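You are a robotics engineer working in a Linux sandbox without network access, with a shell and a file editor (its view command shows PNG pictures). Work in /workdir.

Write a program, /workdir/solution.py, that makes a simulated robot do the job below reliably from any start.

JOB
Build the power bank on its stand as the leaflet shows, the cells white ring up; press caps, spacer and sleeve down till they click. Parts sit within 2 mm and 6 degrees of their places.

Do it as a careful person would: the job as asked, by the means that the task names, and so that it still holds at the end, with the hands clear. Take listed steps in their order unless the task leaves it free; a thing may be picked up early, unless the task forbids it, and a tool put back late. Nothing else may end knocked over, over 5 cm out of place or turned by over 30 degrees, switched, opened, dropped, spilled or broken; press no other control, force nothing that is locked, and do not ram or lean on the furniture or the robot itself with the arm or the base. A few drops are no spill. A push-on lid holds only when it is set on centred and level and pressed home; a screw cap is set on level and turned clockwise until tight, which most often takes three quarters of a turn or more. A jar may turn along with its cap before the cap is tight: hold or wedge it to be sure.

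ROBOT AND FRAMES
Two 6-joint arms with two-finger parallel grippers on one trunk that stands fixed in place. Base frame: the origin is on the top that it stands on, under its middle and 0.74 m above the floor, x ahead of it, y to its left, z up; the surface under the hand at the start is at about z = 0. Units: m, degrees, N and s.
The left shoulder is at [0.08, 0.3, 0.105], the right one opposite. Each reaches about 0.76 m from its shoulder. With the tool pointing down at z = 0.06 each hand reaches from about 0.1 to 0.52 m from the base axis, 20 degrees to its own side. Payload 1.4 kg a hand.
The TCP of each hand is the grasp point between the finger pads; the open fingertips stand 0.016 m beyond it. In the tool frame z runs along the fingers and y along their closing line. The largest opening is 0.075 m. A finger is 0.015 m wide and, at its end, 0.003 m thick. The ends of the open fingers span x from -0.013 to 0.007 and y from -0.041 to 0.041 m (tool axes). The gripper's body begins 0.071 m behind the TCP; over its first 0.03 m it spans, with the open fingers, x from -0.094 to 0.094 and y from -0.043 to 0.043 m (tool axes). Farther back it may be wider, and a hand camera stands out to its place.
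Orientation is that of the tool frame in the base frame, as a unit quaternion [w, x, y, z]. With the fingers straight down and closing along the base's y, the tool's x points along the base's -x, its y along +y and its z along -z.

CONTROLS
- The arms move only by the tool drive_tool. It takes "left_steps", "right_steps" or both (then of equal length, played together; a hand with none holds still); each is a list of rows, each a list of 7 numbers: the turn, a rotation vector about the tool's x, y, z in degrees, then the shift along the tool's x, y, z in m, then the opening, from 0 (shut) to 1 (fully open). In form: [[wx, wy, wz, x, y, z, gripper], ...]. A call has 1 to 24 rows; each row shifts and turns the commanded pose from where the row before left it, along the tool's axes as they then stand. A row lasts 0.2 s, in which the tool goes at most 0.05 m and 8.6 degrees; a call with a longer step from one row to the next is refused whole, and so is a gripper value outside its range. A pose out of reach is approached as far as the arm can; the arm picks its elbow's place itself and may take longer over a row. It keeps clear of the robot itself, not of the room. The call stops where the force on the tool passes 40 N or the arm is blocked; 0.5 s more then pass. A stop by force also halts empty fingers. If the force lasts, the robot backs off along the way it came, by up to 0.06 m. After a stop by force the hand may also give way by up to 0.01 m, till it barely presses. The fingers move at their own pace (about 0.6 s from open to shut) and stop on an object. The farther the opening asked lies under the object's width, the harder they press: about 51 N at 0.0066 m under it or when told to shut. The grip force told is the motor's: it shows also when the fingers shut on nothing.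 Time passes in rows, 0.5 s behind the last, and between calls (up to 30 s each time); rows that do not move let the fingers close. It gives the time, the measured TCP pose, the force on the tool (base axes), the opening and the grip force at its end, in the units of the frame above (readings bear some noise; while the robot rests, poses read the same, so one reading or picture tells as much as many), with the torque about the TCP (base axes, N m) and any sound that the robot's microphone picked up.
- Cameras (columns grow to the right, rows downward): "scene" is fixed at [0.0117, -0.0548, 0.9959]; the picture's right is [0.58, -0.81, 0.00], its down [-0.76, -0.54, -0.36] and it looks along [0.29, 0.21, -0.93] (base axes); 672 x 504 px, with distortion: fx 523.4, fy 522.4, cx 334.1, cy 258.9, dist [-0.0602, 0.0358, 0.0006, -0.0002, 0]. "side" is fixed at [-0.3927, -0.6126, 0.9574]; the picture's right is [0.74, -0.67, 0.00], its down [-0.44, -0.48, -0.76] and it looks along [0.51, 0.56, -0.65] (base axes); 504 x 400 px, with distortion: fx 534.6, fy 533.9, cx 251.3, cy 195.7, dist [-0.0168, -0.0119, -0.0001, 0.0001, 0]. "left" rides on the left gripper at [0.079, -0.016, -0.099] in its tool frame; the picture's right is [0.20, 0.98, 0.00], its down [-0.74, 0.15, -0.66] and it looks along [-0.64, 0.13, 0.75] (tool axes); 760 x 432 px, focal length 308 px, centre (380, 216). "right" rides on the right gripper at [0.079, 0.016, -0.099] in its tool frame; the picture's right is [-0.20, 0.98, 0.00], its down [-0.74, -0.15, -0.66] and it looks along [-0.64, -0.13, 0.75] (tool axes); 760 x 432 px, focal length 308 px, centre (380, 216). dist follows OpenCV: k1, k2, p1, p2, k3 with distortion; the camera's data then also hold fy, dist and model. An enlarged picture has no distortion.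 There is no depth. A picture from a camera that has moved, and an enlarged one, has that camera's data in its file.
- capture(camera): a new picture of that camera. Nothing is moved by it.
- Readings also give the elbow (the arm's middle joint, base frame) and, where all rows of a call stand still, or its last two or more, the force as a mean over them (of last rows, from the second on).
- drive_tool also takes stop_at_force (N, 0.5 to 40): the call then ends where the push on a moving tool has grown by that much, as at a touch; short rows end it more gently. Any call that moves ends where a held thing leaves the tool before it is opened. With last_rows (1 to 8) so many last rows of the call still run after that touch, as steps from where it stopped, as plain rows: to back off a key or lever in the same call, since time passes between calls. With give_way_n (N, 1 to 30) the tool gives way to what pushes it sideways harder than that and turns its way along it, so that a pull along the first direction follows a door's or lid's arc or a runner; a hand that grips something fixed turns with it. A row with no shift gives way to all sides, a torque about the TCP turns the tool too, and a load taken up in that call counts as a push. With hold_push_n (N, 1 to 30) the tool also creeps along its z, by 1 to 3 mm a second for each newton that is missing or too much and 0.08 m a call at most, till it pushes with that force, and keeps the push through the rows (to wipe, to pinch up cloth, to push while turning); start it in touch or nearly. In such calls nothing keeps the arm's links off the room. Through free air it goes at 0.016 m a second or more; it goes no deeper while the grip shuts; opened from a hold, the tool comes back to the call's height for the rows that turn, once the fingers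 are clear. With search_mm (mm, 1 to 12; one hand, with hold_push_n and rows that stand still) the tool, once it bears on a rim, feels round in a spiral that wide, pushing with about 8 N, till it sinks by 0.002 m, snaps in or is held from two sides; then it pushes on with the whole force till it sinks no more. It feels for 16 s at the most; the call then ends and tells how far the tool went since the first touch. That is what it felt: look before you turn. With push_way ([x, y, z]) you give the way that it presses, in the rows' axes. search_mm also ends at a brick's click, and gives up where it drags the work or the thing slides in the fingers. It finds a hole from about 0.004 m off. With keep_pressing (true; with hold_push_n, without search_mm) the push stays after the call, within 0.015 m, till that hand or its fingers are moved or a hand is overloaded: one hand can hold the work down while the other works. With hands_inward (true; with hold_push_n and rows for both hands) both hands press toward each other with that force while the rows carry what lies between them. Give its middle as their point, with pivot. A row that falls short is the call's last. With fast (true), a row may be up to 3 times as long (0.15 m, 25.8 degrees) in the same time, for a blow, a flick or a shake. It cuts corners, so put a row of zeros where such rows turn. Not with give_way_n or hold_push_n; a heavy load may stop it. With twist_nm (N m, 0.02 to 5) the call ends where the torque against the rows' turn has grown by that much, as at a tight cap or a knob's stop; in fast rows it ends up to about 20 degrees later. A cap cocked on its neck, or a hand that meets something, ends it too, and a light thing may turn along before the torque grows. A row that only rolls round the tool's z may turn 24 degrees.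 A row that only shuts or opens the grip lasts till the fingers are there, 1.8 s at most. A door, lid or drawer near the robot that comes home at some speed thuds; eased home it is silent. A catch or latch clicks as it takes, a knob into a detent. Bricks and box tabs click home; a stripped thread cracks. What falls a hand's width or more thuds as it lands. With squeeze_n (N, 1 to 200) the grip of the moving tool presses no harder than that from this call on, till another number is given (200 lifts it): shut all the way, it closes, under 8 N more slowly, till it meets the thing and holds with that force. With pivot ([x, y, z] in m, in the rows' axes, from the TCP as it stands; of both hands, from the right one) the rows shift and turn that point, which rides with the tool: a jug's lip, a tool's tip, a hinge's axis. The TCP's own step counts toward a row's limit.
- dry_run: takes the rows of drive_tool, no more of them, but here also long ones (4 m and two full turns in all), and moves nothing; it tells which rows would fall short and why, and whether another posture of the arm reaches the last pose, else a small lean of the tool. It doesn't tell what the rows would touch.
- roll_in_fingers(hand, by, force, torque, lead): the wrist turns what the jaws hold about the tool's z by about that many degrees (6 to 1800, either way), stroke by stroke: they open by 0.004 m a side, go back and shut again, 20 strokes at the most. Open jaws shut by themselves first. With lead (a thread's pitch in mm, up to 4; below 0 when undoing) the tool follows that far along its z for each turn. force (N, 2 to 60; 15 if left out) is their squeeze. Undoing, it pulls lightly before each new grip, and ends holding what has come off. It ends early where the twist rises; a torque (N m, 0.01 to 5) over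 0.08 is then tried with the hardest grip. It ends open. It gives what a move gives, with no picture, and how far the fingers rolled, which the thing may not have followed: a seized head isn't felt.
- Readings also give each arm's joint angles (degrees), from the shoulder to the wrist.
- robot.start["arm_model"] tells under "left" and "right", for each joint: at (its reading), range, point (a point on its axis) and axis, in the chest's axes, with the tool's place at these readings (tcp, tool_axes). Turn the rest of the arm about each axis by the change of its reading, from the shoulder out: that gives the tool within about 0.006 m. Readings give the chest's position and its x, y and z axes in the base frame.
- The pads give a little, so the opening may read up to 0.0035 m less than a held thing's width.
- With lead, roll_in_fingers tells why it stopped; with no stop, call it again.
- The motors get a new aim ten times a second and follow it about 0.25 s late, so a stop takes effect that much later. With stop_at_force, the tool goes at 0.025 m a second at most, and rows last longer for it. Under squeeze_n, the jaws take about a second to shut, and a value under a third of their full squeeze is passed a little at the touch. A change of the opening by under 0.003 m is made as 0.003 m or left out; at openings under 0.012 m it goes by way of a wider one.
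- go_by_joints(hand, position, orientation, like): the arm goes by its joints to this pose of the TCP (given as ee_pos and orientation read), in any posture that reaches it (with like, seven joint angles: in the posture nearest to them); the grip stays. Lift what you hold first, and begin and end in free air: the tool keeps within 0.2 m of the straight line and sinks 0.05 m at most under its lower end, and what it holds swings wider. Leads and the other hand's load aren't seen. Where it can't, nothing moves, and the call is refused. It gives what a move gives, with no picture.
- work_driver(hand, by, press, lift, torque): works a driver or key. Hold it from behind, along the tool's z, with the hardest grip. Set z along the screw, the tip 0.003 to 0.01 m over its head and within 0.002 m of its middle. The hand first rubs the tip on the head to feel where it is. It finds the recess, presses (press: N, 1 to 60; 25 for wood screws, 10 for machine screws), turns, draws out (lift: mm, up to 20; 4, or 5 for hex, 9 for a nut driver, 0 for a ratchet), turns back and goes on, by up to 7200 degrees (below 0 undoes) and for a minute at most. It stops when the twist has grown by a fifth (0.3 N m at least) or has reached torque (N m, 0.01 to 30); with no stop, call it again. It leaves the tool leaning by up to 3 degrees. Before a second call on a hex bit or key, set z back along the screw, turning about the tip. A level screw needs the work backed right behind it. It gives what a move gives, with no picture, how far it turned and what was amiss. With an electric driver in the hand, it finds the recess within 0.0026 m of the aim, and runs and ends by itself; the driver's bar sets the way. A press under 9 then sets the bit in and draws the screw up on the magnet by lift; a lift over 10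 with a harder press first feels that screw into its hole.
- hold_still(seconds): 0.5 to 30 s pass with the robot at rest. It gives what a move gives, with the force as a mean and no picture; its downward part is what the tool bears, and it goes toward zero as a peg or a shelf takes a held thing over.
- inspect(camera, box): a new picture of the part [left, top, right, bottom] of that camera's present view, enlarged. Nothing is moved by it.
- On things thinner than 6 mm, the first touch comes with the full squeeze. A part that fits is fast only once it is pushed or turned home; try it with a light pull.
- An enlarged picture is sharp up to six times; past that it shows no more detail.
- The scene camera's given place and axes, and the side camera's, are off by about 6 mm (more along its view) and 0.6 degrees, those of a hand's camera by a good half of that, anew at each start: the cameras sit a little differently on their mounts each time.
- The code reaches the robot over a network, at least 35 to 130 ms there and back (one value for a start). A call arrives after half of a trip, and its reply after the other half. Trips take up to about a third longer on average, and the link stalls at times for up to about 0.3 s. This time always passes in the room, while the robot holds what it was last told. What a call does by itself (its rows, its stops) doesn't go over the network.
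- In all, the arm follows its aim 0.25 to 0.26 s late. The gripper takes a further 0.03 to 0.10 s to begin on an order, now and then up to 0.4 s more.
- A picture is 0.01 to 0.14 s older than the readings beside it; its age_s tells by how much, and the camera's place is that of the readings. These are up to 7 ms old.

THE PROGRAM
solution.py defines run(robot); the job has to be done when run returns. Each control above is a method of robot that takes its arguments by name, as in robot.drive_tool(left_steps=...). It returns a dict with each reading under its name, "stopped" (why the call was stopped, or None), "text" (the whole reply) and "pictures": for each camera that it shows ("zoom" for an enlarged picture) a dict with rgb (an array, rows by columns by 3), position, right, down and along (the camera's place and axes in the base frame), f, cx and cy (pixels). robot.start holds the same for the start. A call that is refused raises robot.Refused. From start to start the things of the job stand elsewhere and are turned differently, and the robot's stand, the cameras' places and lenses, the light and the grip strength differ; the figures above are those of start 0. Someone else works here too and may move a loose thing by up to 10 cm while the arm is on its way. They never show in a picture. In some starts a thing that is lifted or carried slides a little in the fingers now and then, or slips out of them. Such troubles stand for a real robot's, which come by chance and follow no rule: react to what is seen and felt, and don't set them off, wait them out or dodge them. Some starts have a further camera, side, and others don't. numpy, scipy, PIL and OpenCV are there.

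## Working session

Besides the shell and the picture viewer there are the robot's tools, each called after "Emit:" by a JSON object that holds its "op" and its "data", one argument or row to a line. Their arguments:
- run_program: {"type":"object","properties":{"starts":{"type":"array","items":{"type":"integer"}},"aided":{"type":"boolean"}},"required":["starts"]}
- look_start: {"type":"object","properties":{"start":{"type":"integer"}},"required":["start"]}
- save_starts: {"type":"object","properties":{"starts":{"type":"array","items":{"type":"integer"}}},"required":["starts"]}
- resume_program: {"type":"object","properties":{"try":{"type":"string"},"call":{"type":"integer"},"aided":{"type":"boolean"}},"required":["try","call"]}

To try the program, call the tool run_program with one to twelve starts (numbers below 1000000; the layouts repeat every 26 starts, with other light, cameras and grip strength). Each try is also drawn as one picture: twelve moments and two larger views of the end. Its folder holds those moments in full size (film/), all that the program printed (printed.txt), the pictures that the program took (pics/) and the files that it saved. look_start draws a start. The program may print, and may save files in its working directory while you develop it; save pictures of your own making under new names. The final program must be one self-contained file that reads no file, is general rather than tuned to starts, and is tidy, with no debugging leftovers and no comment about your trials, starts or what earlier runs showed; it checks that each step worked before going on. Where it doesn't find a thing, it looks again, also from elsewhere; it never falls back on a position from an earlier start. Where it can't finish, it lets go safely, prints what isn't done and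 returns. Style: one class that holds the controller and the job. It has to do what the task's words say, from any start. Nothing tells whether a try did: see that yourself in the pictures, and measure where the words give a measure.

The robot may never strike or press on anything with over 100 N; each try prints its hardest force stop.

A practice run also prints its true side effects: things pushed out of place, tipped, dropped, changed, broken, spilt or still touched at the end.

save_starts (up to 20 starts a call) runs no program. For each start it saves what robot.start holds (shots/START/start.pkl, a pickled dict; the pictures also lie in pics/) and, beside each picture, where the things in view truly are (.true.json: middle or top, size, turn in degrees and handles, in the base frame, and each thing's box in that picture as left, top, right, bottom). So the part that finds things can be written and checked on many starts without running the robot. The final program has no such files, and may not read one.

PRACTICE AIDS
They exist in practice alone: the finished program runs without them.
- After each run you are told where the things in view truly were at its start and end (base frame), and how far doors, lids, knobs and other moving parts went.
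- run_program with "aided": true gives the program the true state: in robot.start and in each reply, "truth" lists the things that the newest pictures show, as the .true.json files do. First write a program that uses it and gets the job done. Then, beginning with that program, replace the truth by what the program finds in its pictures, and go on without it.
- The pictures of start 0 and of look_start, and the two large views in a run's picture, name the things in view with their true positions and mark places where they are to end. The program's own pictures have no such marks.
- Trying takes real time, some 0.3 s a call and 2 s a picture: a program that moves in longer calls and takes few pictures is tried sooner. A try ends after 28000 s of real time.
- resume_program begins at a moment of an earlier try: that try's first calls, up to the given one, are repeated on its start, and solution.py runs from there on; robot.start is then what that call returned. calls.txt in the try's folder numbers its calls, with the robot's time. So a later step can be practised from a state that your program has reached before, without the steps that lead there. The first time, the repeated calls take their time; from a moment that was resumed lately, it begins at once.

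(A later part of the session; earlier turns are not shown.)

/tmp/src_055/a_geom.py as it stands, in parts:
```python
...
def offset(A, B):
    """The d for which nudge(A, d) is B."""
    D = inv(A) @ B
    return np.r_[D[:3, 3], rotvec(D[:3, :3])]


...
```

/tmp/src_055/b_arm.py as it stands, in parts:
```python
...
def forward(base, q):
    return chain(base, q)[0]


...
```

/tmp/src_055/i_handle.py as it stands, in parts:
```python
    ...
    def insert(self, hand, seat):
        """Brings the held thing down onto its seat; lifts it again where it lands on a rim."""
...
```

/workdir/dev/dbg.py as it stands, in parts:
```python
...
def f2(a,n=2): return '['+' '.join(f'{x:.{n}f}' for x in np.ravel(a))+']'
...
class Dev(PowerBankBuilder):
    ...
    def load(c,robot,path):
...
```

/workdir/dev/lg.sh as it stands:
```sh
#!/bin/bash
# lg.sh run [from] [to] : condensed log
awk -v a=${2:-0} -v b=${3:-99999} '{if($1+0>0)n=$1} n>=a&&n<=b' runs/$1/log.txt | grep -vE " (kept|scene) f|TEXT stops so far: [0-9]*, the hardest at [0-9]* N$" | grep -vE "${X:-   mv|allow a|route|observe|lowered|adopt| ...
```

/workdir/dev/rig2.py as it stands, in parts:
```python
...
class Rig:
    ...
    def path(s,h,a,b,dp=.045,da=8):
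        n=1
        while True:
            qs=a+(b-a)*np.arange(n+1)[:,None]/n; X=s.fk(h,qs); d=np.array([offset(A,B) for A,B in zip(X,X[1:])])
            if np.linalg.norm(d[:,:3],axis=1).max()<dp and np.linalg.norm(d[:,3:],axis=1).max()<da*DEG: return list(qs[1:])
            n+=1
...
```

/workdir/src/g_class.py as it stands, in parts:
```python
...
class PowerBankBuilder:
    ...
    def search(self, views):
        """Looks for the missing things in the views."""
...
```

```bash
cd /workdir; for r in 95 103; do n=$(grep "not taken over" runs/055_start$r/log.txt | head -1 | cut -d' ' -f1); echo == $r $n; X='allow a|route|adopt|SNAP|every row|   mv|identify' W=140 dev/lg.sh 055_start$r $((n-32)) $n; done
```

```text
== 95 154
   TRUTH spacer [182 35 11] z [0.0, 0.022] yaw 109.0 tilt 90 | est [177 31 16] yaw 107 tilt 33
128 IDENT True
   TRUTH spacer [182 35 11] z [0.0, 0.022] yaw 109.0 tilt 90 | est [179 30 11] yaw 107 tilt 90
128 PLAN spacer [168 27 11] tilt 90 right w22 skew [0 0] tip [-10 -1 11] lean -0 roll -0 cost 31.1 aside
132 observe spacer right f307 OK m1.00 s0.81 [1.3 -0.5 -5.3 0.1 -0.1 -0.0]
134 observe spacer right f572 OK m0.94 s0.79 [-0.8 -0.3 -0.8 -0.3 -0.1 0.3]
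135 lowered [-1.15 -0.77 -1.32 0.28 -0.44 0.05]
136 width spacer 21.80
138 observe spacer right f307 OK m0.90 s0.57 [0.1 0.0 -0.3 0.1 0.6 0.0]
138 meeting [290 50 190] 24.71 [4 -0 21]
140 observe spacer right f538 OK m0.80 s0.64 [3.1 -3.4 1.1 -1.9 0.2 0.6]
140 observe spacer right f538 NO m0.56 s0.71 [1.8 1.2 -0.4 0.1 0.9 2.9]
142 observe spacer left f307 OK m0.88 s1.00 [1.6 2.2 -2.9 2.0 0.4 0.6]
144 observe spacer left f616 OK m0.76 s1.00 [-1.1 0.8 -0.2 1.1 0.2 -0.2]
146 observe spacer left f615 OK m0.74 s1.00 [-2.9 0.3 -1.2 0.5 -0.2 -0.2]
146 met [4.64 -1.50 -30.61 -5.96 -0.57 -1.13]
147 met [3.52 0.00 -28.05 -4.42 -0.68 -1.35]
148 met [4.01 -1.08 -27.61 -5.00 -0.61 -1.65]
149 met [3.88 -0.07 -26.07 -3.55 -0.28 -1.28]
151 width spacer 0.00
154 TROUBLE the spacer was not taken over
== 103 235
   TRUTH spacer [349 -246 11] z [0.0, 0.022] yaw -126.0 tilt 90 | est [322 -260 16] yaw 54 tilt 30
209 IDENT True
   TRUTH spacer [349 -246 11] z [0.0, 0.022] yaw -126.0 tilt 90 | est [324 -259 11] yaw 52 tilt 89
209 PLAN spacer [315 -252 11] tilt 89 right w22 skew [0 0] tip [-10 -1 11] lean -1 roll -1 cost 34.0 aside
211 observe spacer right f307 OK m1.00 s1.00 [-0.3 0.6 -0.2 -0.8 0.1 0.6]
213 observe spacer right f584 OK m0.91 s1.00 [0.2 -1.0 0.2 -1.5 0.0 0.5]
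214 lowered [-1.14 -0.40 0.30 0.08 0.13 0.05]
215 width spacer 21.70
217 observe spacer right f307 OK m0.87 s0.62 [0.9 0.6 0.7 -1.2 0.0 1.8]
217 observe spacer right f307 OK m0.89 s0.61 [0.8 0.8 0.7 -1.4 -0.1 1.6]
217 meeting [290 -50 190] 26.13 [2 -0 21]
220 observe spacer right f545 OK m0.92 s0.62 [0.1 -0.8 0.3 -0.6 0.1 -0.1]
222 observe spacer left f307 OK m0.81 s0.96 [6.1 0.2 -7.2 1.4 -0.9 -1.0]
224 observe spacer left f552 OK m0.73 s1.00 [-0.2 1.6 0.2 0.7 0.1 -0.3]
227 observe spacer left f544 OK m0.69 s1.00 [0.8 0.3 -1.8 0.4 -0.2 0.3]
227 met [-1.34 -0.34 -30.09 -4.80 -1.00 -0.63]
228 met [0.91 -0.51 -29.45 -5.05 -2.26 -0.73]
229 met [2.02 -0.29 -26.99 -4.02 -1.28 -1.35]
230 met [3.22 -0.49 -26.24 -3.20 -0.55 -2.06]
232 width spacer 0.00
235 TROUBLE the spacer was not taken over
```

```bash
cd /workdir && for r in 99 100 101; do n=$(grep "spacer is not home" runs/055_start$r/log.txt | head -1 | cut -d' ' -f1); a=$(grep "INJECT spacer" runs/055_start$r/log.txt | head -1 | cut -d' ' -f1); echo == $r $n; X='allow a|route|adopt|SNAP|every row|   mv|identify|observe|align|lowered|press [0-9.]* [0-9]\.|press [0-9.]* 1' W=140 dev/lg.sh 055_start$r $a $((n+75)) | head -48; done
```

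```text
== 99 195
120 INJECT spacer ['move', 'travel'] 3 8
120 LOST spacer [212 173 64]
120 TROUBLE injected drop
133 LOST sleeve [418 17 43]
133 rough sleeve [418 17 43]
   TRUTH sleeve [424 26 43] z [0.0, 0.086] yaw -83.0 tilt 0 | est [418 13 43] yaw 97 tilt 1
139 IDENT True
   TRUTH sleeve [424 26 43] z [0.0, 0.086] yaw -83.0 tilt 0 | est [417 17 43] yaw 95 tilt 0
139 rough spacer [166 102 18]
   TRUTH spacer [170 103 11] z [0.0, 0.022] yaw -5.0 tilt 0 | est [166 104 15] yaw -4 tilt 20
146 IDENT True
   TRUTH spacer [170 103 11] z [0.0, 0.022] yaw -5.0 tilt 0 | est [166 103 12] yaw -7 tilt 0
146 PLAN spacer [166 103 1] tilt 0 left w22 skew [0 0] tip [0 0 11] lean -20 roll -0 cost 2.2 seat 0/-1
153 width spacer 21.80
164 misfit spacer [-2.5 -1.1 3.0 -0.2 1.5 -0.1] F [2.0]
165 misfit spacer [-4.3 -0.5 1.6 -0.1 2.4 -0.0] F [4.5]
166 misfit spacer [-4.0 -0.2 1.7 -0.1 2.2 0.0] F [4.5]
175 misfit spacer [0.5 -0.7 1.9 -0.0 0.9 -0.3] F [1.1]
176 misfit spacer [0.1 -0.3 1.9 -0.0 0.9 -0.2] F [1.1]
183 press 28.00 22.20 44.68
184 press 32.00 24.10 44.57
185 press 36.00 27.30 44.46
186 press 40.00 30.00 43.63
187 press 44.00 30.30 42.26
188 press 48.00 31.90 40.66
189 press 52.00 32.00 38.28
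190 press 56.00 34.90 37.46
   TEXT stopped in row 2 (left hand): the force on the tool passed its limit at 42 N (the readings are from after the stop); the commanded p
195 misfit spacer [0.1 -0.1 1.5 0.5 0.1 -0.2] F []
195 fitted spacer False 0
195 TROUBLE the spacer is not home
209 LOST sleeve [417 18 43]
209 rough sleeve [417 18 43]
   TRUTH sleeve [424 26 43] z [0.0, 0.086] yaw -83.0 tilt 0 | est [418 17 43] yaw -83 tilt 1
215 IDENT True
   TRUTH sleeve [424 26 43] z [0.0, 0.086] yaw -83.0 tilt 0 | est [417 18 43] yaw -85 tilt 0
222 LOST plate [233 279 21]
235 LOST sleeve [417 18 43]
235 rough plate [228 292 2]
   TRUTH plate [231 281 21] z [0.019, 0.022] yaw 172.0 tilt 0 | est [228 288 16] yaw -12 tilt 46
242 IDENT False
   TRUTH plate [231 281 21] z [0.019, 0.022] yaw 172.0 tilt 0 | est [228 288 2] yaw -12 tilt 180
242 rough sleeve [417 18 43]
   TRUTH sleeve [424 26 43] z [0.0, 0.086] yaw -83.0 tilt 0 | est [418 18 43] yaw -84 tilt 3
248 IDENT True
   TRUTH sleeve [424 26 43] z [0.0, 0.086] yaw -83.0 tilt 0 | est [417 18 43] yaw -85 tilt 0
261 LOST sleeve [417 18 43]
261 rough plate [230 284 24]
== 100 185
119 INJECT spacer ['move', 'travel'] 40 45
119 LOST spacer [278 350 105]
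119 TROUBLE injected drop
132 rough spacer [290 353 15]
   TRUTH spacer [283 350 11] z [0.0, 0.022] yaw 104.0 tilt 0 | est [290 351 18] yaw -72 tilt 33
138 IDENT True
   TRUTH spacer [283 350 11] z [0.0, 0.022] yaw 104.0 tilt 0 | est [291 353 11] yaw -76 tilt 0
142 PLAN spacer [291 353 0] tilt 0 left w22 skew [0 0] tip [0 0 11] lean -10 roll -0 cost 1.9 seat 0/-1
149 width spacer 21.80
164 misfit spacer [-0.3 -0.3 3.1 -1.5 0.5 0.6] F [1.6]
166 misfit spacer [-0.2 -0.8 2.7 -2.2 0.8 0.5] F [4.2]
168 misfit spacer [-0.6 -0.2 2.6 -2.8 0.9 0.6] F [7.3]
170 misfit spacer [-0.4 -0.4 2.3 -3.6 1.1 0.6] F [9.2]
171 misfit spacer [-0.5 -0.0 2.7 -3.4 1.1 0.5] F [9.2]
177 press 16.00 23.20 45.96
178 press 20.00 26.50 44.91
179 press 24.00 30.00 44.75
180 press 28.00 34.40 44.42
   TEXT stopped in row 2 (left hand): the force on the tool passed its limit at 42 N (the readings are from after the stop); the commanded p
185 misfit spacer [-0.0 0.3 1.9 -0.5 -0.4 -0.3] F []
185 fitted spacer False 0
185 TROUBLE the spacer is not home
209 PLAN spacer [215 344 23] tilt 1 left w22 skew [0 0] tip [0 0 11] lean 10 roll -1 cost 1.3 seat 0/-1
219 width spacer 21.60
235 misfit spacer [0.9 -1.6 3.7 -1.0 0.1 0.6] F [2.1]
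237 misfit spacer [1.0 -0.4 2.2 -1.6 0.0 0.4] F [2.4]
238 misfit spacer [0.7 -0.1 2.4 -1.5 -0.0 0.4] F [2.4]
   TEXT heard: snap
251 fitted spacer True 1
   TRUE spacer [0.0 -0.0 32.0] [0.021, 0.043] yaw 0.0 tilt 0
251 PLAN cell [321 289 0] tilt 0 left w18 skew [0 0] tip [0 0 50] lean 0 roll -0 cost 0.1 seat 42/1
257 width cell 17.30
== 101 388
333 LOST spacer [317 142 51]
333 TROUBLE injected drop
346 rough spacer [333 130 16]
   TRUTH spacer [322 130 35] z [0.024, 0.046] yaw 99.0 tilt 0 | est [318 123 38] yaw -80 tilt 131
353 IDENT True
   TRUTH spacer [322 130 35] z [0.024, 0.046] yaw 99.0 tilt 0 | est [319 131 36] yaw -81 tilt 1
353 PLAN spacer [319 131 25] tilt 1 left w22 skew [0 0] tip [0 0 11] lean -21 roll -0 cost 3.6 seat 0/-1
359 width spacer 21.70
366 misfit spacer [0.1 -0.1 2.6 -0.3 0.2 0.2] F [-0.2]
367 misfit spacer [0.5 -0.4 2.6 -0.3 0.2 0.1] F [1.0]
368 misfit spacer [-0.1 -0.8 1.9 -0.5 0.4 0.1] F [3.3]
369 misfit spacer [-0.1 -0.8 1.9 -0.5 0.4 0.1] F [3.3]
375 press 32.22 20.30 45.92
376 press 37.59 21.70 45.45
377 press 42.96 24.80 44.39
378 press 48.33 27.20 44.18
379 press 53.70 29.50 43.98
380 press 59.08 32.30 42.86
381 press 64.45 33.10 40.61
382 press 69.82 35.20 40.53
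383 press 75.19 36.60 39.45
388 misfit spacer [0.3 0.0 1.5 0.9 -0.0 -0.3] F []
388 fitted spacer False 0
388 TROUBLE the spacer is not home
408 PLAN spacer [311 148 22] tilt 0 left w22 skew [0 0] tip [0 0 11] lean -20 roll -0 cost 3.3 seat 0/1
415 width spacer 21.70
424 misfit spacer [-1.2 0.8 2.2 0.2 -0.2 -0.1] F [-0.7]
425 misfit spacer [-0.3 0.5 1.8 0.2 -0.3 0.0] F [-0.7]
   TEXT heard: snap
433 fitted spacer True 1
   TRUE spacer [-0.0 0.0 32.0] [0.021, 0.043] yaw 0.0 tilt 0
433 PLAN cell [133 -86 1] tilt 0 left w18 skew [0 0] tip [0 0 50] lean -0 roll -0 cost 0.3 seat -42/-1
440 width cell 17.40
449 misfit cell [1.1 -0.9 14.9 -0.7 0.6 -5.8] F [-1.1]
450 misfit cell [0.2 -0.4 15.0 -0.7 0.5 -5.7] F [-1.1]
454 misfit cell [0.5 -0.1 0.3 0.1 -0.2 -0.0] F []
454 fitted cell True 0
   TRUE cell [-41.3 0.8 55.0] [0.022, 0.087] yaw -71.0 tilt 0
454 PLAN cell [231 -60 0] tilt 0 left w18 skew [0 0] tip [0 0 50] lean 0 roll -0 cost 0.5 seat -21/-1
460 width cell 17.40
```

```bash
cd /workdir && cat > /tmp/ps.py <<'E'
import glob,re,sys
kind=sys.argv[1]
for p in sorted(glob.glob('runs/0[45]*/log.txt')):
    if p<'runs/046': continue
    seq=[];plan='';mis=''
    for l in open(p):
        w=l.split()
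        if ' PLAN ' in l: seq=[]; plan=l
        elif ' misfit '+kind in l and not seq: mis=l[l.index('['):l.index(']')+1]
        elif len(w)>1 and w[1]=='press': seq.append((float(w[3]),float(w[4])))
        elif ' fitted '+kind in l and seq:
            ok='True' in l
            if not ok or seq[-1][0]>26 or len(sys.argv)>2: print(p[5:-8],w[0],'OK ' if ok else 'BAD','F%.0f'%seq[-1][0],'dz%.1f'%(seq[0][1]-seq[-1][1]),re.search(r'(left|right)',plan).group(1),re.search(r'lean \S+',plan).group(0),mis)
            else: print('.',end='')
E
python3 /tmp/ps.py spacer | cut -c1-150
```

```text
....046_start20 286 OK  F30 dz3.6 left lean -20 [-0.5 0.0 2.2 -0.6 1.3 -0.1]
.046_start24 145 OK  F29 dz14.5 left lean -0 [1.4 -1.8 3.1 0.2 -0.2 0.1]
..................053_start73 166 BAD F40 dz5.1 left lean 0 [-2.5 -0.7 2.6 0.0 1.4 -0.1]
053_start73 224 BAD F35 dz6.7 left lean -21 [-0.0 -0.3 2.2 0.0 0.5 0.3]
053_start73 284 BAD F38 dz5.6 left lean -10 [0.0 -0.4 2.3 -0.1 0.9 0.1]
.053_start74 158 BAD F36 dz5.4 left lean -0 [-1.7 1.4 3.1 2.3 0.6 0.5]
.............055_start100 185 BAD F34 dz4.1 left lean -10 [-0.5 -0.0 2.7 -3.4 1.1 0.5]
.055_start101 388 BAD F37 dz8.7 left lean -21 [-0.1 -0.8 1.9 -0.5 0.4 0.1]
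.....055_start97 126 OK  F28 dz12.8 left lean 10 [-1.9 0.5 2.5 0.3 0.3 -0.1]
.055_start99 195 BAD F35 dz10.1 left lean -20 [0.1 -0.3 1.9 -0.0 0.9 -0.2]
```

```bash
cd /workdir && cat > /tmp/pp.py <<'E'
import sys; sys.path.insert(0,'/workdir/dev')
from dbg import *
def moves(run):
    with open(f'/workdir/runs/{run}/moves.pkl','rb') as f:
        while True:
            try: yield pickle.load(f)
            except EOFError: return
for arg in sys.argv[1:]:
    run,a,b=arg.split(','); X0=None; print('==',arg)
    for m in moves(run):
        if int(a)<=m['n']<=int(b) and m['who'][0] in('press','sink','relax'):
            X=forward(BASES[m['hand']],m['r1'])
            if X0 is None: X0=forward(BASES[m['hand']],m['r0']); print('q',f2(m['r0']/DEG,0))
            R=X0[:3,:3]
            print(m['n'],m['who'][0],'d',f2(offset(X0,X)/U,1),'Ftool',f2(R.T@m['F'],0),'T',f2(R.T@m['T'],1),'dq',f2((m['r1']-m['aims'][-1])/DEG,1))
E
python3 /tmp/pp.py 055_start99,176,191 055_start100,165,182 055_start100,236,251 055_start101,369,384 | awk 'NR%2==1 || /==|^q/'
```

```text
== 055_start99,176,191
== 055_start100,165,182
== 055_start100,236,251
== 055_start101,369,384
```

```bash
cd /workdir && python3 dev/show.py 055_start99 176,195 "cols=2,gamma=.7" && cp v/a.png v/b.png && python3 dev/show.py 055_start101 369,388 "cols=2,gamma=.7" && python3 -c "
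import cv2,numpy as np
cv2.imwrite('v/a.png',np.vstack([cv2.imread('v/b.png'),cv2.imread('v/a.png')]))"
```

```text
(no output)
```

```bash
cd /workdir && sed -i "s/m\['who'\]\[0\] in('press','sink','relax')/({'press','sink','relax'}\&set(m['who']))/; s/m\['who'\]\[0\],'d'/m['who'][1],'d'/" /tmp/pp.py; python3 /tmp/pp.py 055_start99,176,191 055_start100,165,182 055_start100,236,251 055_start101,369,384 | awk 'NR%2==1 || /==|^q/'
```

```text
== 055_start99,176,191
q [-6 13 26 73 -1 -0]
177 press d [-0.0 0.0 0.3 -0.0 0.1 -0.0] Ftool [1 -0 -3] T [0.0 -0.2 0.0] dq [-0.4 -1.3 -0.8 0.8 -0.1 -0.3]
179 press d [0.4 -0.1 1.2 -0.0 0.4 -0.1] Ftool [2 0 -9] T [-0.1 -0.2 -0.0] dq [-0.4 -2.0 -1.6 2.6 -0.1 -0.4]
181 press d [-0.9 0.2 1.8 -0.1 0.2 -0.2] Ftool [2 -1 -18] T [-0.1 0.0 0.0] dq [-0.4 -2.8 -2.5 4.2 0.0 -0.5]
183 press d [-1.3 -0.1 2.8 -0.1 0.6 -0.1] Ftool [2 1 -23] T [-0.0 -0.3 -0.0] dq [-0.5 -3.2 -3.5 6.0 0.0 -0.5]
185 press d [-0.5 -0.1 3.4 -0.1 0.9 -0.1] Ftool [2 1 -29] T [-0.0 -0.2 -0.0] dq [-0.5 -4.1 -4.2 7.9 0.0 -0.5]
187 press d [-0.5 -0.1 5.7 -0.1 1.7 -0.1] Ftool [2 -0 -32] T [-0.0 -0.2 -0.0] dq [-0.5 -4.4 -4.9 9.7 0.0 -0.5]
189 press d [-1.2 -0.1 9.7 -0.2 2.5 -0.1] Ftool [-0 -0 -35] T [-0.0 0.1 -0.0] dq [-0.5 -4.5 -5.4 11.1 0.0 -0.5]
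191 press d [-0.7 0.5 6.3 -0.2 2.5 -0.2] Ftool [-0 -1 -7] T [-0.1 -0.3 0.0] dq [-0.4 -5.8 -6.7 13.7 0.1 -0.5]
== 055_start100,165,182
q [-10 -20 51 64 8 74]
168 sink d [0.1 0.6 0.1 1.3 0.5 0.2] Ftool [-2 -3 -8] T [-0.2 -0.2 0.0] dq [-0.2 -1.0 -1.1 0.6 0.2 -0.1]
173 press d [-0.1 1.0 0.7 2.1 0.8 0.3] Ftool [0 -1 -11] T [-0.2 -0.3 0.0] dq [-0.3 -1.5 -2.2 1.9 0.3 -0.2]
176 press d [-0.2 0.9 2.1 2.4 1.1 0.4] Ftool [-3 -2 -19] T [-0.3 -0.0 0.0] dq [-0.4 -1.9 -3.4 4.0 0.4 -0.3]
178 press d [-0.0 -1.1 4.2 3.0 1.2 0.5] Ftool [-4 -5 -27] T [-0.3 -0.1 0.1] dq [-0.4 -2.7 -4.3 6.2 0.4 -0.3]
180 press d [-0.3 -0.7 4.6 2.9 1.8 0.7] Ftool [-5 -8 -35] T [-0.3 -0.3 0.2] dq [-1.0 -3.5 -5.5 8.4 0.9 -0.7]
182 relax d [-0.2 0.5 0.5 2.3 1.8 0.8] Ftool [0 -1 -6] T [-0.2 -0.1 0.0] dq [-0.3 0.8 -0.1 0.4 -0.0 -0.0]
== 055_start100,236,251
q [12 -23 49 68 -11 95]
240 press d [0.2 1.9 1.3 0.5 -0.0 0.1] Ftool [-1 -1 -5] T [-0.1 -0.0 0.1] dq [-0.2 -1.4 -1.1 1.1 -0.1 -0.1]
244 press d [0.8 2.0 3.0 0.6 -0.1 0.1] Ftool [-3 -2 -14] T [-0.2 -0.2 0.2] dq [-0.1 -1.8 -2.3 2.9 -0.1 -0.0]
247 press d [0.7 1.2 3.1 0.5 -0.0 0.1] Ftool [-1 -1 -3] T [-0.2 -0.0 0.1] dq [-0.1 -1.2 0.2 -0.3 -0.1 -0.0]
== 055_start101,369,384
q [-44 29 1 75 13 36]
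371 press d [-0.4 0.9 0.5 -0.2 0.0 -0.0] Ftool [1 -2 -8] T [-0.0 -0.1 -0.1] dq [-0.2 -1.9 -1.7 1.6 0.2 -0.3]
373 press d [-2.1 0.7 1.7 -0.7 0.4 0.2] Ftool [2 -1 -13] T [-0.0 -0.1 -0.1] dq [-0.6 -2.5 -2.8 3.4 0.7 -0.5]
375 press d [-2.4 0.6 2.1 -1.0 0.6 0.4] Ftool [2 -1 -21] T [0.1 -0.3 -0.1] dq [-0.8 -3.4 -3.8 5.3 1.0 -0.5]
377 press d [-1.7 -1.0 4.0 -1.0 1.1 0.5] Ftool [2 -2 -26] T [0.3 -0.3 -0.2] dq [-1.0 -4.3 -4.3 7.3 1.3 -0.7]
379 press d [-1.8 -1.0 4.4 -1.4 1.4 0.5] Ftool [1 -1 -31] T [0.4 -0.3 -0.2] dq [-1.2 -5.4 -5.0 9.1 1.7 -0.9]
381 press d [-3.1 -2.0 7.5 -1.4 2.1 0.7] Ftool [3 -3 -34] T [0.4 -0.3 -0.2] dq [-1.5 -5.9 -5.7 11.0 2.0 -1.1]
383 press d [-3.2 -1.8 8.7 -1.8 2.7 0.7] Ftool [3 -2 -38] T [0.4 -0.3 -0.2] dq [-1.7 -6.8 -6.4 12.8 2.6 -1.4]
```

View /workdir/v/a.png

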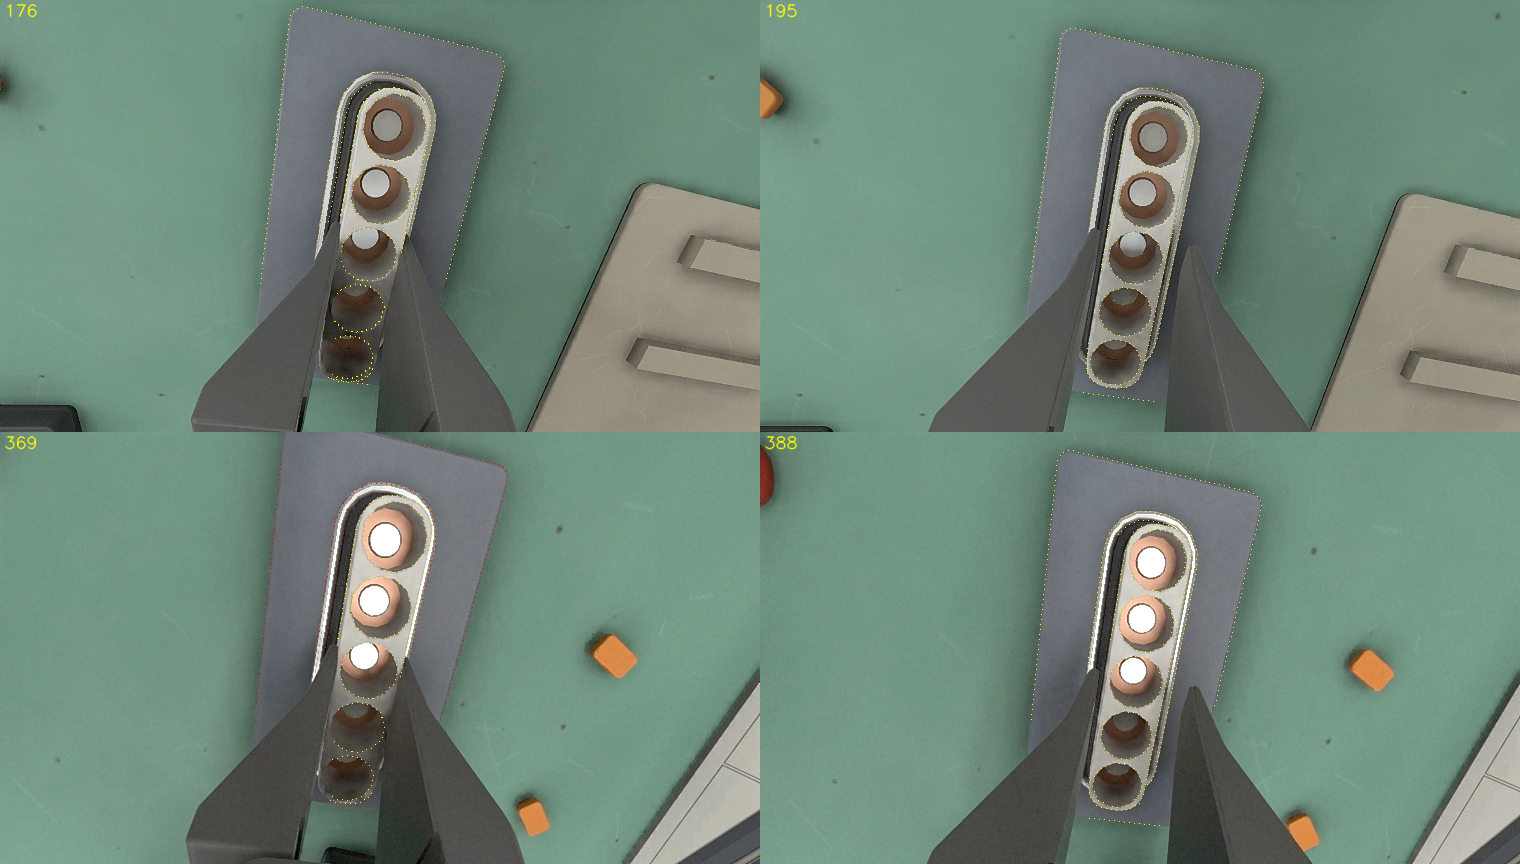

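```bash
cd /workdir; wc -l src/*.py; cat src/f_job.py
```

```text
   129 src/a_geom.py
    82 src/b_arm.py
    56 src/c_shapes.py
   400 src/d_vision.py
   107 src/e_room.py
   202 src/f_job.py
   737 src/g_class.py
   235 src/h_plan.py
   582 src/i_handle.py
  2530 total


# ---------------------------------------------------------------- the job

DOWN = turn(EY, np.pi)
FLIPS = np.array([np.eye(4), turn(EZ, np.pi)])
TIP = 16 * MM


def resting(kind, axis, degrees):
    """The pose of a part that lies on the table, turned over about the axis, with its middle over the origin."""
    over = turn(axis, degrees * DEG)
    corners = apply(over, MODELS[kind].corners)
    return shift(*-(corners.min(0) + corners.max(0))[:2] / 2, -corners[:, 2].min()) @ over


def grips(width, tips, along=(0,), leans=range(-30, 41, 10), bite=0.0, spin=0, roll=0, cost=0):
    """Grips on a part that rests rolled about its length: how wide it is there, the fingertips' heights and
    their places along it (mm). The fingers close across the part turned by spin, and lean about a point that
    is a bite behind their tips (degrees)."""
    return [Record(pose=flat(x * MM, 0, (z + max(bite, 4 * abs(np.sin(lean * DEG)))) * MM, spin * DEG)
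                   @ turn(EY, -lean * DEG) @ DOWN @ shift(z=bite * MM - TIP),
                   width=width * MM, roll=roll, cost=cost + abs(x) / 10)
            for z in tips for x in along for lean in leans]


def part(kind, seats=(), lead=0, sink=0, fitting=(), carrying=(), turning=(), squeeze=0, guides=(), press=None,
         waits=0.0, tumbles=(), twins=(0, 180)):
    """A part's data, lengths in mm. Seats: x and z on the stand. Lead: how high over its seat it first meets
    its place. Sink: how far it then goes in by the shoulder alone. Its grips serve for fitting it, only for
    carrying it, or only for turning it over between the hands. Guides: the parts that show its place.
    Press: 'held', or the height and the gap at which the fingertips press it home. Waits: the height at which
    it is laid out. Tumbles: the turns after which it also lies still."""
    shape, holds = MODELS[kind], [*fitting, *carrying, *turning]
    middle = shift(z=shape.bodies[0][0][:, 2].mean())
    return Record(kind=kind, seats=[shift(x * MM, 0, z * MM) for x, z in seats], lead=lead * MM, sink=sink * MM,
                  grips=np.array([inv(resting(kind, EX, hold.roll)) @ hold.pose for hold in holds]),
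                  widths=np.array([hold.width for hold in holds]), costs=np.array([hold.cost for hold in holds]),
                  fitting=slice(len(fitting)), upright=slice(len(fitting) + len(carrying)), squeeze=squeeze,
                  guides=guides, press=press, waits=shift(z=waits * MM), thin=shape.high[2] < 0.02,
                  rests=[np.eye(4)] + [resting(kind, *tumble) for tumble in tumbles],
                  twins=[middle @ turn(EX, a * DEG) @ inv(middle) for a in twins])


def overturned(width, tips, thickness, along=(0, -32, 32)):
    """The grips on a long part that lies upside down or on its side."""
    return grips(width, [tips], along, roll=180) + grips(thickness, [width - 12], along[:1], roll=90, cost=2)


ALONG = (0, -32, 32)
PARTS = {p.kind: p for p in (
    part('stand', twins=[0]),
    part('holder', twins=[0]),
    part('foot cap', [(0, 14)], 4.5, 1.5, grips(29.4, [2.6], ALONG), [], overturned(29.4, 3, 9.8),
         20, ('stand',), (5, 0), waits=13, tumbles=[(EX, 180)]),
    part('plate', [(0, 19)], 7.5, 1, grips(21.4, [-0.6], ALONG), [], overturned(21.4, 0, 3),
         15, ('stand',), waits=13, tumbles=[(EX, 180)]),
    part('spacer', [(0, 21)], 6, 4, grips(22.2, [10]), grips(22.2, [10], ALONG[1:]),
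         grips(22.2, [10], ALONG, roll=180) + grips(22, [10], (-10.5, 10.5), roll=90),
         30, ('stand',), 'held', tumbles=[(EX, 90)], twins=(0, 90, 180, 270)),
    part('cell', [(x, 22) for x in ROW], 21, 6, grips(18.4, [50], leans=range(-100, 101, 10), bite=6), [],
         grips(18.4, [50], leans=range(-105, 106, 15), bite=6, roll=180),
         25, ('spacer', 'stand', 'cell'), tumbles=[(EY, 90)]),
    part('bridge', [(0, 79.5)], 7.5, 6, grips(25.4, [3.5], ALONG), [], overturned(25.4, 3, 10.3),
         25, ('spacer', 'stand', 'cell'), waits=2.5),
    part('board', [(0, 89.8)], 4.7, 2, grips(18.5, [-1.7], ALONG) + grips(6.6, [3.5], PORTS, cost=2), [],
         overturned(18.5, 5, 2.5), 15, ('bridge', 'stand'), waits=13, tumbles=[(EX, 125), (EX, 180)]),
    part('sleeve', [(0, 19)], 71, 6, grips(29.4, [60, 46, 33]) + grips(29.4, [25], leans=(0, 10), cost=1), grips(29.4, [60], ALONG[1:]), [],
         30, ('bridge', 'stand', 'board'), 'held', tumbles=[(EX, 90)]),
    part('top cap', [(0, 101.5)], 4, 2, grips(29.4, [3.8], ALONG), grips(29.4, [1.5], ALONG), overturned(29.4, 1, 7),
         20, ('sleeve', 'stand'), (7, 14), tumbles=[(EX, 180)]),
    part('dust cap', [(x, 103.5) for x in PORTS], 5, 3, grips(12, [5]),
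         grips(12, [3]) + grips(20, [4], leans=range(-60, 61, 10), spin=90, cost=1), grips(6, [5.6], roll=180),
         15, ('top cap', 'sleeve'), (9, 0), tumbles=[(EX, 59), (EX, 90), (EX, 180)]))}

# Where there is no room for a straight grip, the fingers come askew, and the part gives way as they close.
SKEW_ANGLES = np.array([*itertools.product((0, -15, 15), (0, -18, 18)), (-30, 0), (30, 0)])
SKEWS = np.array([shift(z=TIP) @ turn(EX, a) @ turn(EZ, b) @ shift(z=-TIP) for a, b in SKEW_ANGLES * DEG])
SKEW_COSTS = np.abs(SKEW_ANGLES).sum(1) / 3
MEETINGS = np.array([flat(x, y, 0.19, yaw * DEG) @ turn(EY, -lean * DEG) @ DOWN @ turn(EZ, roll * DEG)
                     for x in (0.23, 0.29) for y in (-0.05, 0.05) for yaw in range(-90, 91, 30)
                     for lean in (40, 65, 90) for roll in range(-90, 91, 30)])
PASSING = 30
LOOKALIKES = (('spacer', 'top cap'), ('foot cap', 'holder', 'fingers'))
PEEKS = np.array([turn(EZ, yaw * DEG) @ turn(EY, lean * DEG) @ DOWN @ shift(0.015, 0, -0.09)
                  for yaw in range(0, 360, 20) for lean in (-30, -15, 0, 15, 30)])
SEARCH_ORDER = ['stand', 'plate', 'sleeve', 'top cap', 'bridge', 'board', 'spacer', 'holder', 'foot cap',
                *['dust cap'] * 2, *['cell'] * 5]

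# The sleeve is too wide to be gripped as it lies. One finger dips into an open end, under the upper wall,
# and tips it up about its far edge till the wall is in line with the fingers and can be pinched.
ENDS = np.array([np.eye(4), shift(z=86 * MM) @ turn(EY, np.pi)])
RIM, FAR_EDGE, BITE = shift(0, 14.1 * MM, 86 * MM), shift(y=-14.7 * MM), 20 * MM
DIPS = np.array([28, 35, 42]) * DEG
PINCHES = np.array([shift(x * MM, 0, -BITE) @ turn(EY, lean * DEG) @ DOWN @ flip @ shift(z=-TIP)
                    for x in (-22, 0, 22) for lean in range(-45, 46, 15) for flip in FLIPS])


def hooking(dip, share):
    """In the lying sleeve's axes: where a pinch is counted from, when that share of the tipping is done."""
    tipped = FAR_EDGE @ turn(EX, -share * dip) @ inv(FAR_EDGE)
    return tipped @ RIM @ turn(EX, (share - 1) * dip) @ shift(y=(1 - share) * BITE * np.tan(dip) / 2)


BEFORE, HOOKED, TIPPED = (np.array([hooking(dip, share) @ shift(z=back) @ PINCHES for dip in DIPS])
                          for share, back in ((0, BITE + 14 * MM), (0, 0), (1, 0)))
HOOK_COSTS = np.array([[-6], [-4], [4]]) + (PINCHES[:, 0, 3] / 0.025) ** 2

SIGNS = {'left': np.array([-1, 1, 1, 1, 1, -1]), 'right': np.array([1, 1, 1, 1, -1, 1])}
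FRICTION = np.array([0.4, 1.0, 0.75, 0.55, 0.45, 0.35]) * DEG
SCATTER = np.array([0.1, 0.2, 0.27, 0.15, 0.08, 0.13]) * DEG
BACK = np.array([1.3, 1.5, 1.8, 1.5, 1.3, 1.5]) * DEG
OFFSETS = np.array([1.6, 0.8, 1.0, 3, 2, 3.5]) * DEG
DRIFT = np.array([0.15, 0.35, 0.2, 0.2, 0.15, 0.15]) * DEG
PLAY, TOUCH, CAUTION = 0.1 * DEG, 6.5, 4 * MM
SHOULDER_ONLY = np.eye(6)[1]
STILL, SLIP = np.zeros((6, 6)), spread(4, 0.1, 4, 0.5, 7, 0.3)
SHOVE = spread(6, 6, 0.1, 0.1, 0.1, 3)
LOOKOUTS = ((60, 60), (-45, 60), (60, -45), (0, 0), (-80, 30), (30, -80))


def symmetries(kind, X):
    """The turns about its own axis after which a thing at pose X looks the same and can be gripped."""
    if kind == 'cell':
        level = np.arctan2(X[2, 1], X[2, 0])
        return np.array([turn(EZ, level + a * DEG) for a in range(0, 360, 15 if abs(X[2, 2]) > 0.7 else 180)])
    return FLIPS[:1] if kind == 'sleeve' and X[2, 2] < 0.7 else FLIPS


def laid(part, X):
    """The poses in which a part lies still on the table, at the place and in the direction that it has at pose X."""
    shape = MODELS[part.kind]
    long = np.argmax(shape.high - shape.low)
    return [flat(*apply(X, shape.middle)[:2], 0, np.arctan2(*X[1::-1, long]) - np.arctan2(*rest[1::-1, long])) @ flip @ rest
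            for rest in part.rests for flip in FLIPS[:1 + (abs(rest[2, 2]) < 0.9)]]


def depth_of(X, shape, grip):
    """How far the fingertips reach down beside a thing at pose X."""
    return apply(X, shape.corners)[:, 2].max() - apply(X @ grip, EZ * TIP)[2] + 5 * MM * np.sin(tilt_of(X @ grip @ DOWN))


def upward(X):
    """The steepest way along which the fingers of a tool at pose X can be drawn off what lies between them."""
    return unit(EZ - X[:3, 1] * X[2, 1])


def tip_height(X, width):
    """The height of the lower fingertip (with a negative width, of the upper one), for arrays of tool poses."""
    return X[..., 2, 3] + TIP * X[..., 2, 2] - np.abs(X[..., 2, 1]) * width / 2 - np.abs(X[..., 2, 0]) * 4 * MM


def touching(X):
    """The tool pose X, shifted till the lowest part of its closed fingertips is at the origin."""
    corners = apply(X, [(6 * MM, 0, TIP), (-5 * MM, 0, TIP)])
    return frame(p=-corners[corners[:, 2] < corners[:, 2].min() + MM].mean(0)) @ X


RAKES = np.array([shift(z=2.5 * MM) @ touching(turn(EZ, yaw * DEG) @ turn(EY, lean * DEG) @ turn(EX, roll * DEG) @ DOWN)
                  for yaw in range(0, 360, 15) for lean in range(-30, 31, 15) for roll in range(-48, 49, 12)])
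CLOSED_FINGERS = np.array([(x, y * (2.5 + 0.2 * up), 16 - up) for up in range(0, 33, 4) for x in (7, -5 - up) for y in (-1, 1)]) * MM


def lever(shape):
    """How far from its middle a part's fit is felt."""
    return min(1.8 * (shape.high[0] - shape.high[1]), 0.048)


def sideways(miss, shape):
    """How far a miss puts the worse end of a part aside."""
    return np.hypot(miss[0], abs(miss[1]) + lever(shape) * abs(miss[5]))


def excess(amount, scale):
    return (np.maximum(amount, 0) / scale) ** 2


def eased(count):
    return (1 - np.cos(np.arange(1, count + 1) * np.pi / count)) / 2


def best_turns(rates, miss):
    """The joint turns, the shoulder's left out, that promise the least miss when their own scatter is counted."""
    options = []
    for chosen in itertools.product((0, 1), (0,), (0, 1), (0, 1), (0, 1), (0, 1)):
        A = rates * chosen
        turns = -np.linalg.solve(A.T @ A + 20 * np.eye(6), A.T @ miss)
        if any(chosen):
            options.append((np.sum((miss + A @ turns) ** 2) + 0.4 * np.sum((A * SCATTER) ** 2), turns * chosen))
    return min(options, key=lambda option: option[0])[1]


def level_spread(X, *sigma):
    """A spread along the base's axes, carried into those of the pose X."""
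    A = adjoint(frame(X[:3, :3].T))
    return A @ spread(*sigma) @ A.T


def finger_spread(X, cov):
    """A spread about the fingertips along the tool's axes, carried into those of a thing held at pose X."""
    A = adjoint(inv(X) @ shift(z=TIP - 4 * MM))
    return A @ cov @ A.T
```

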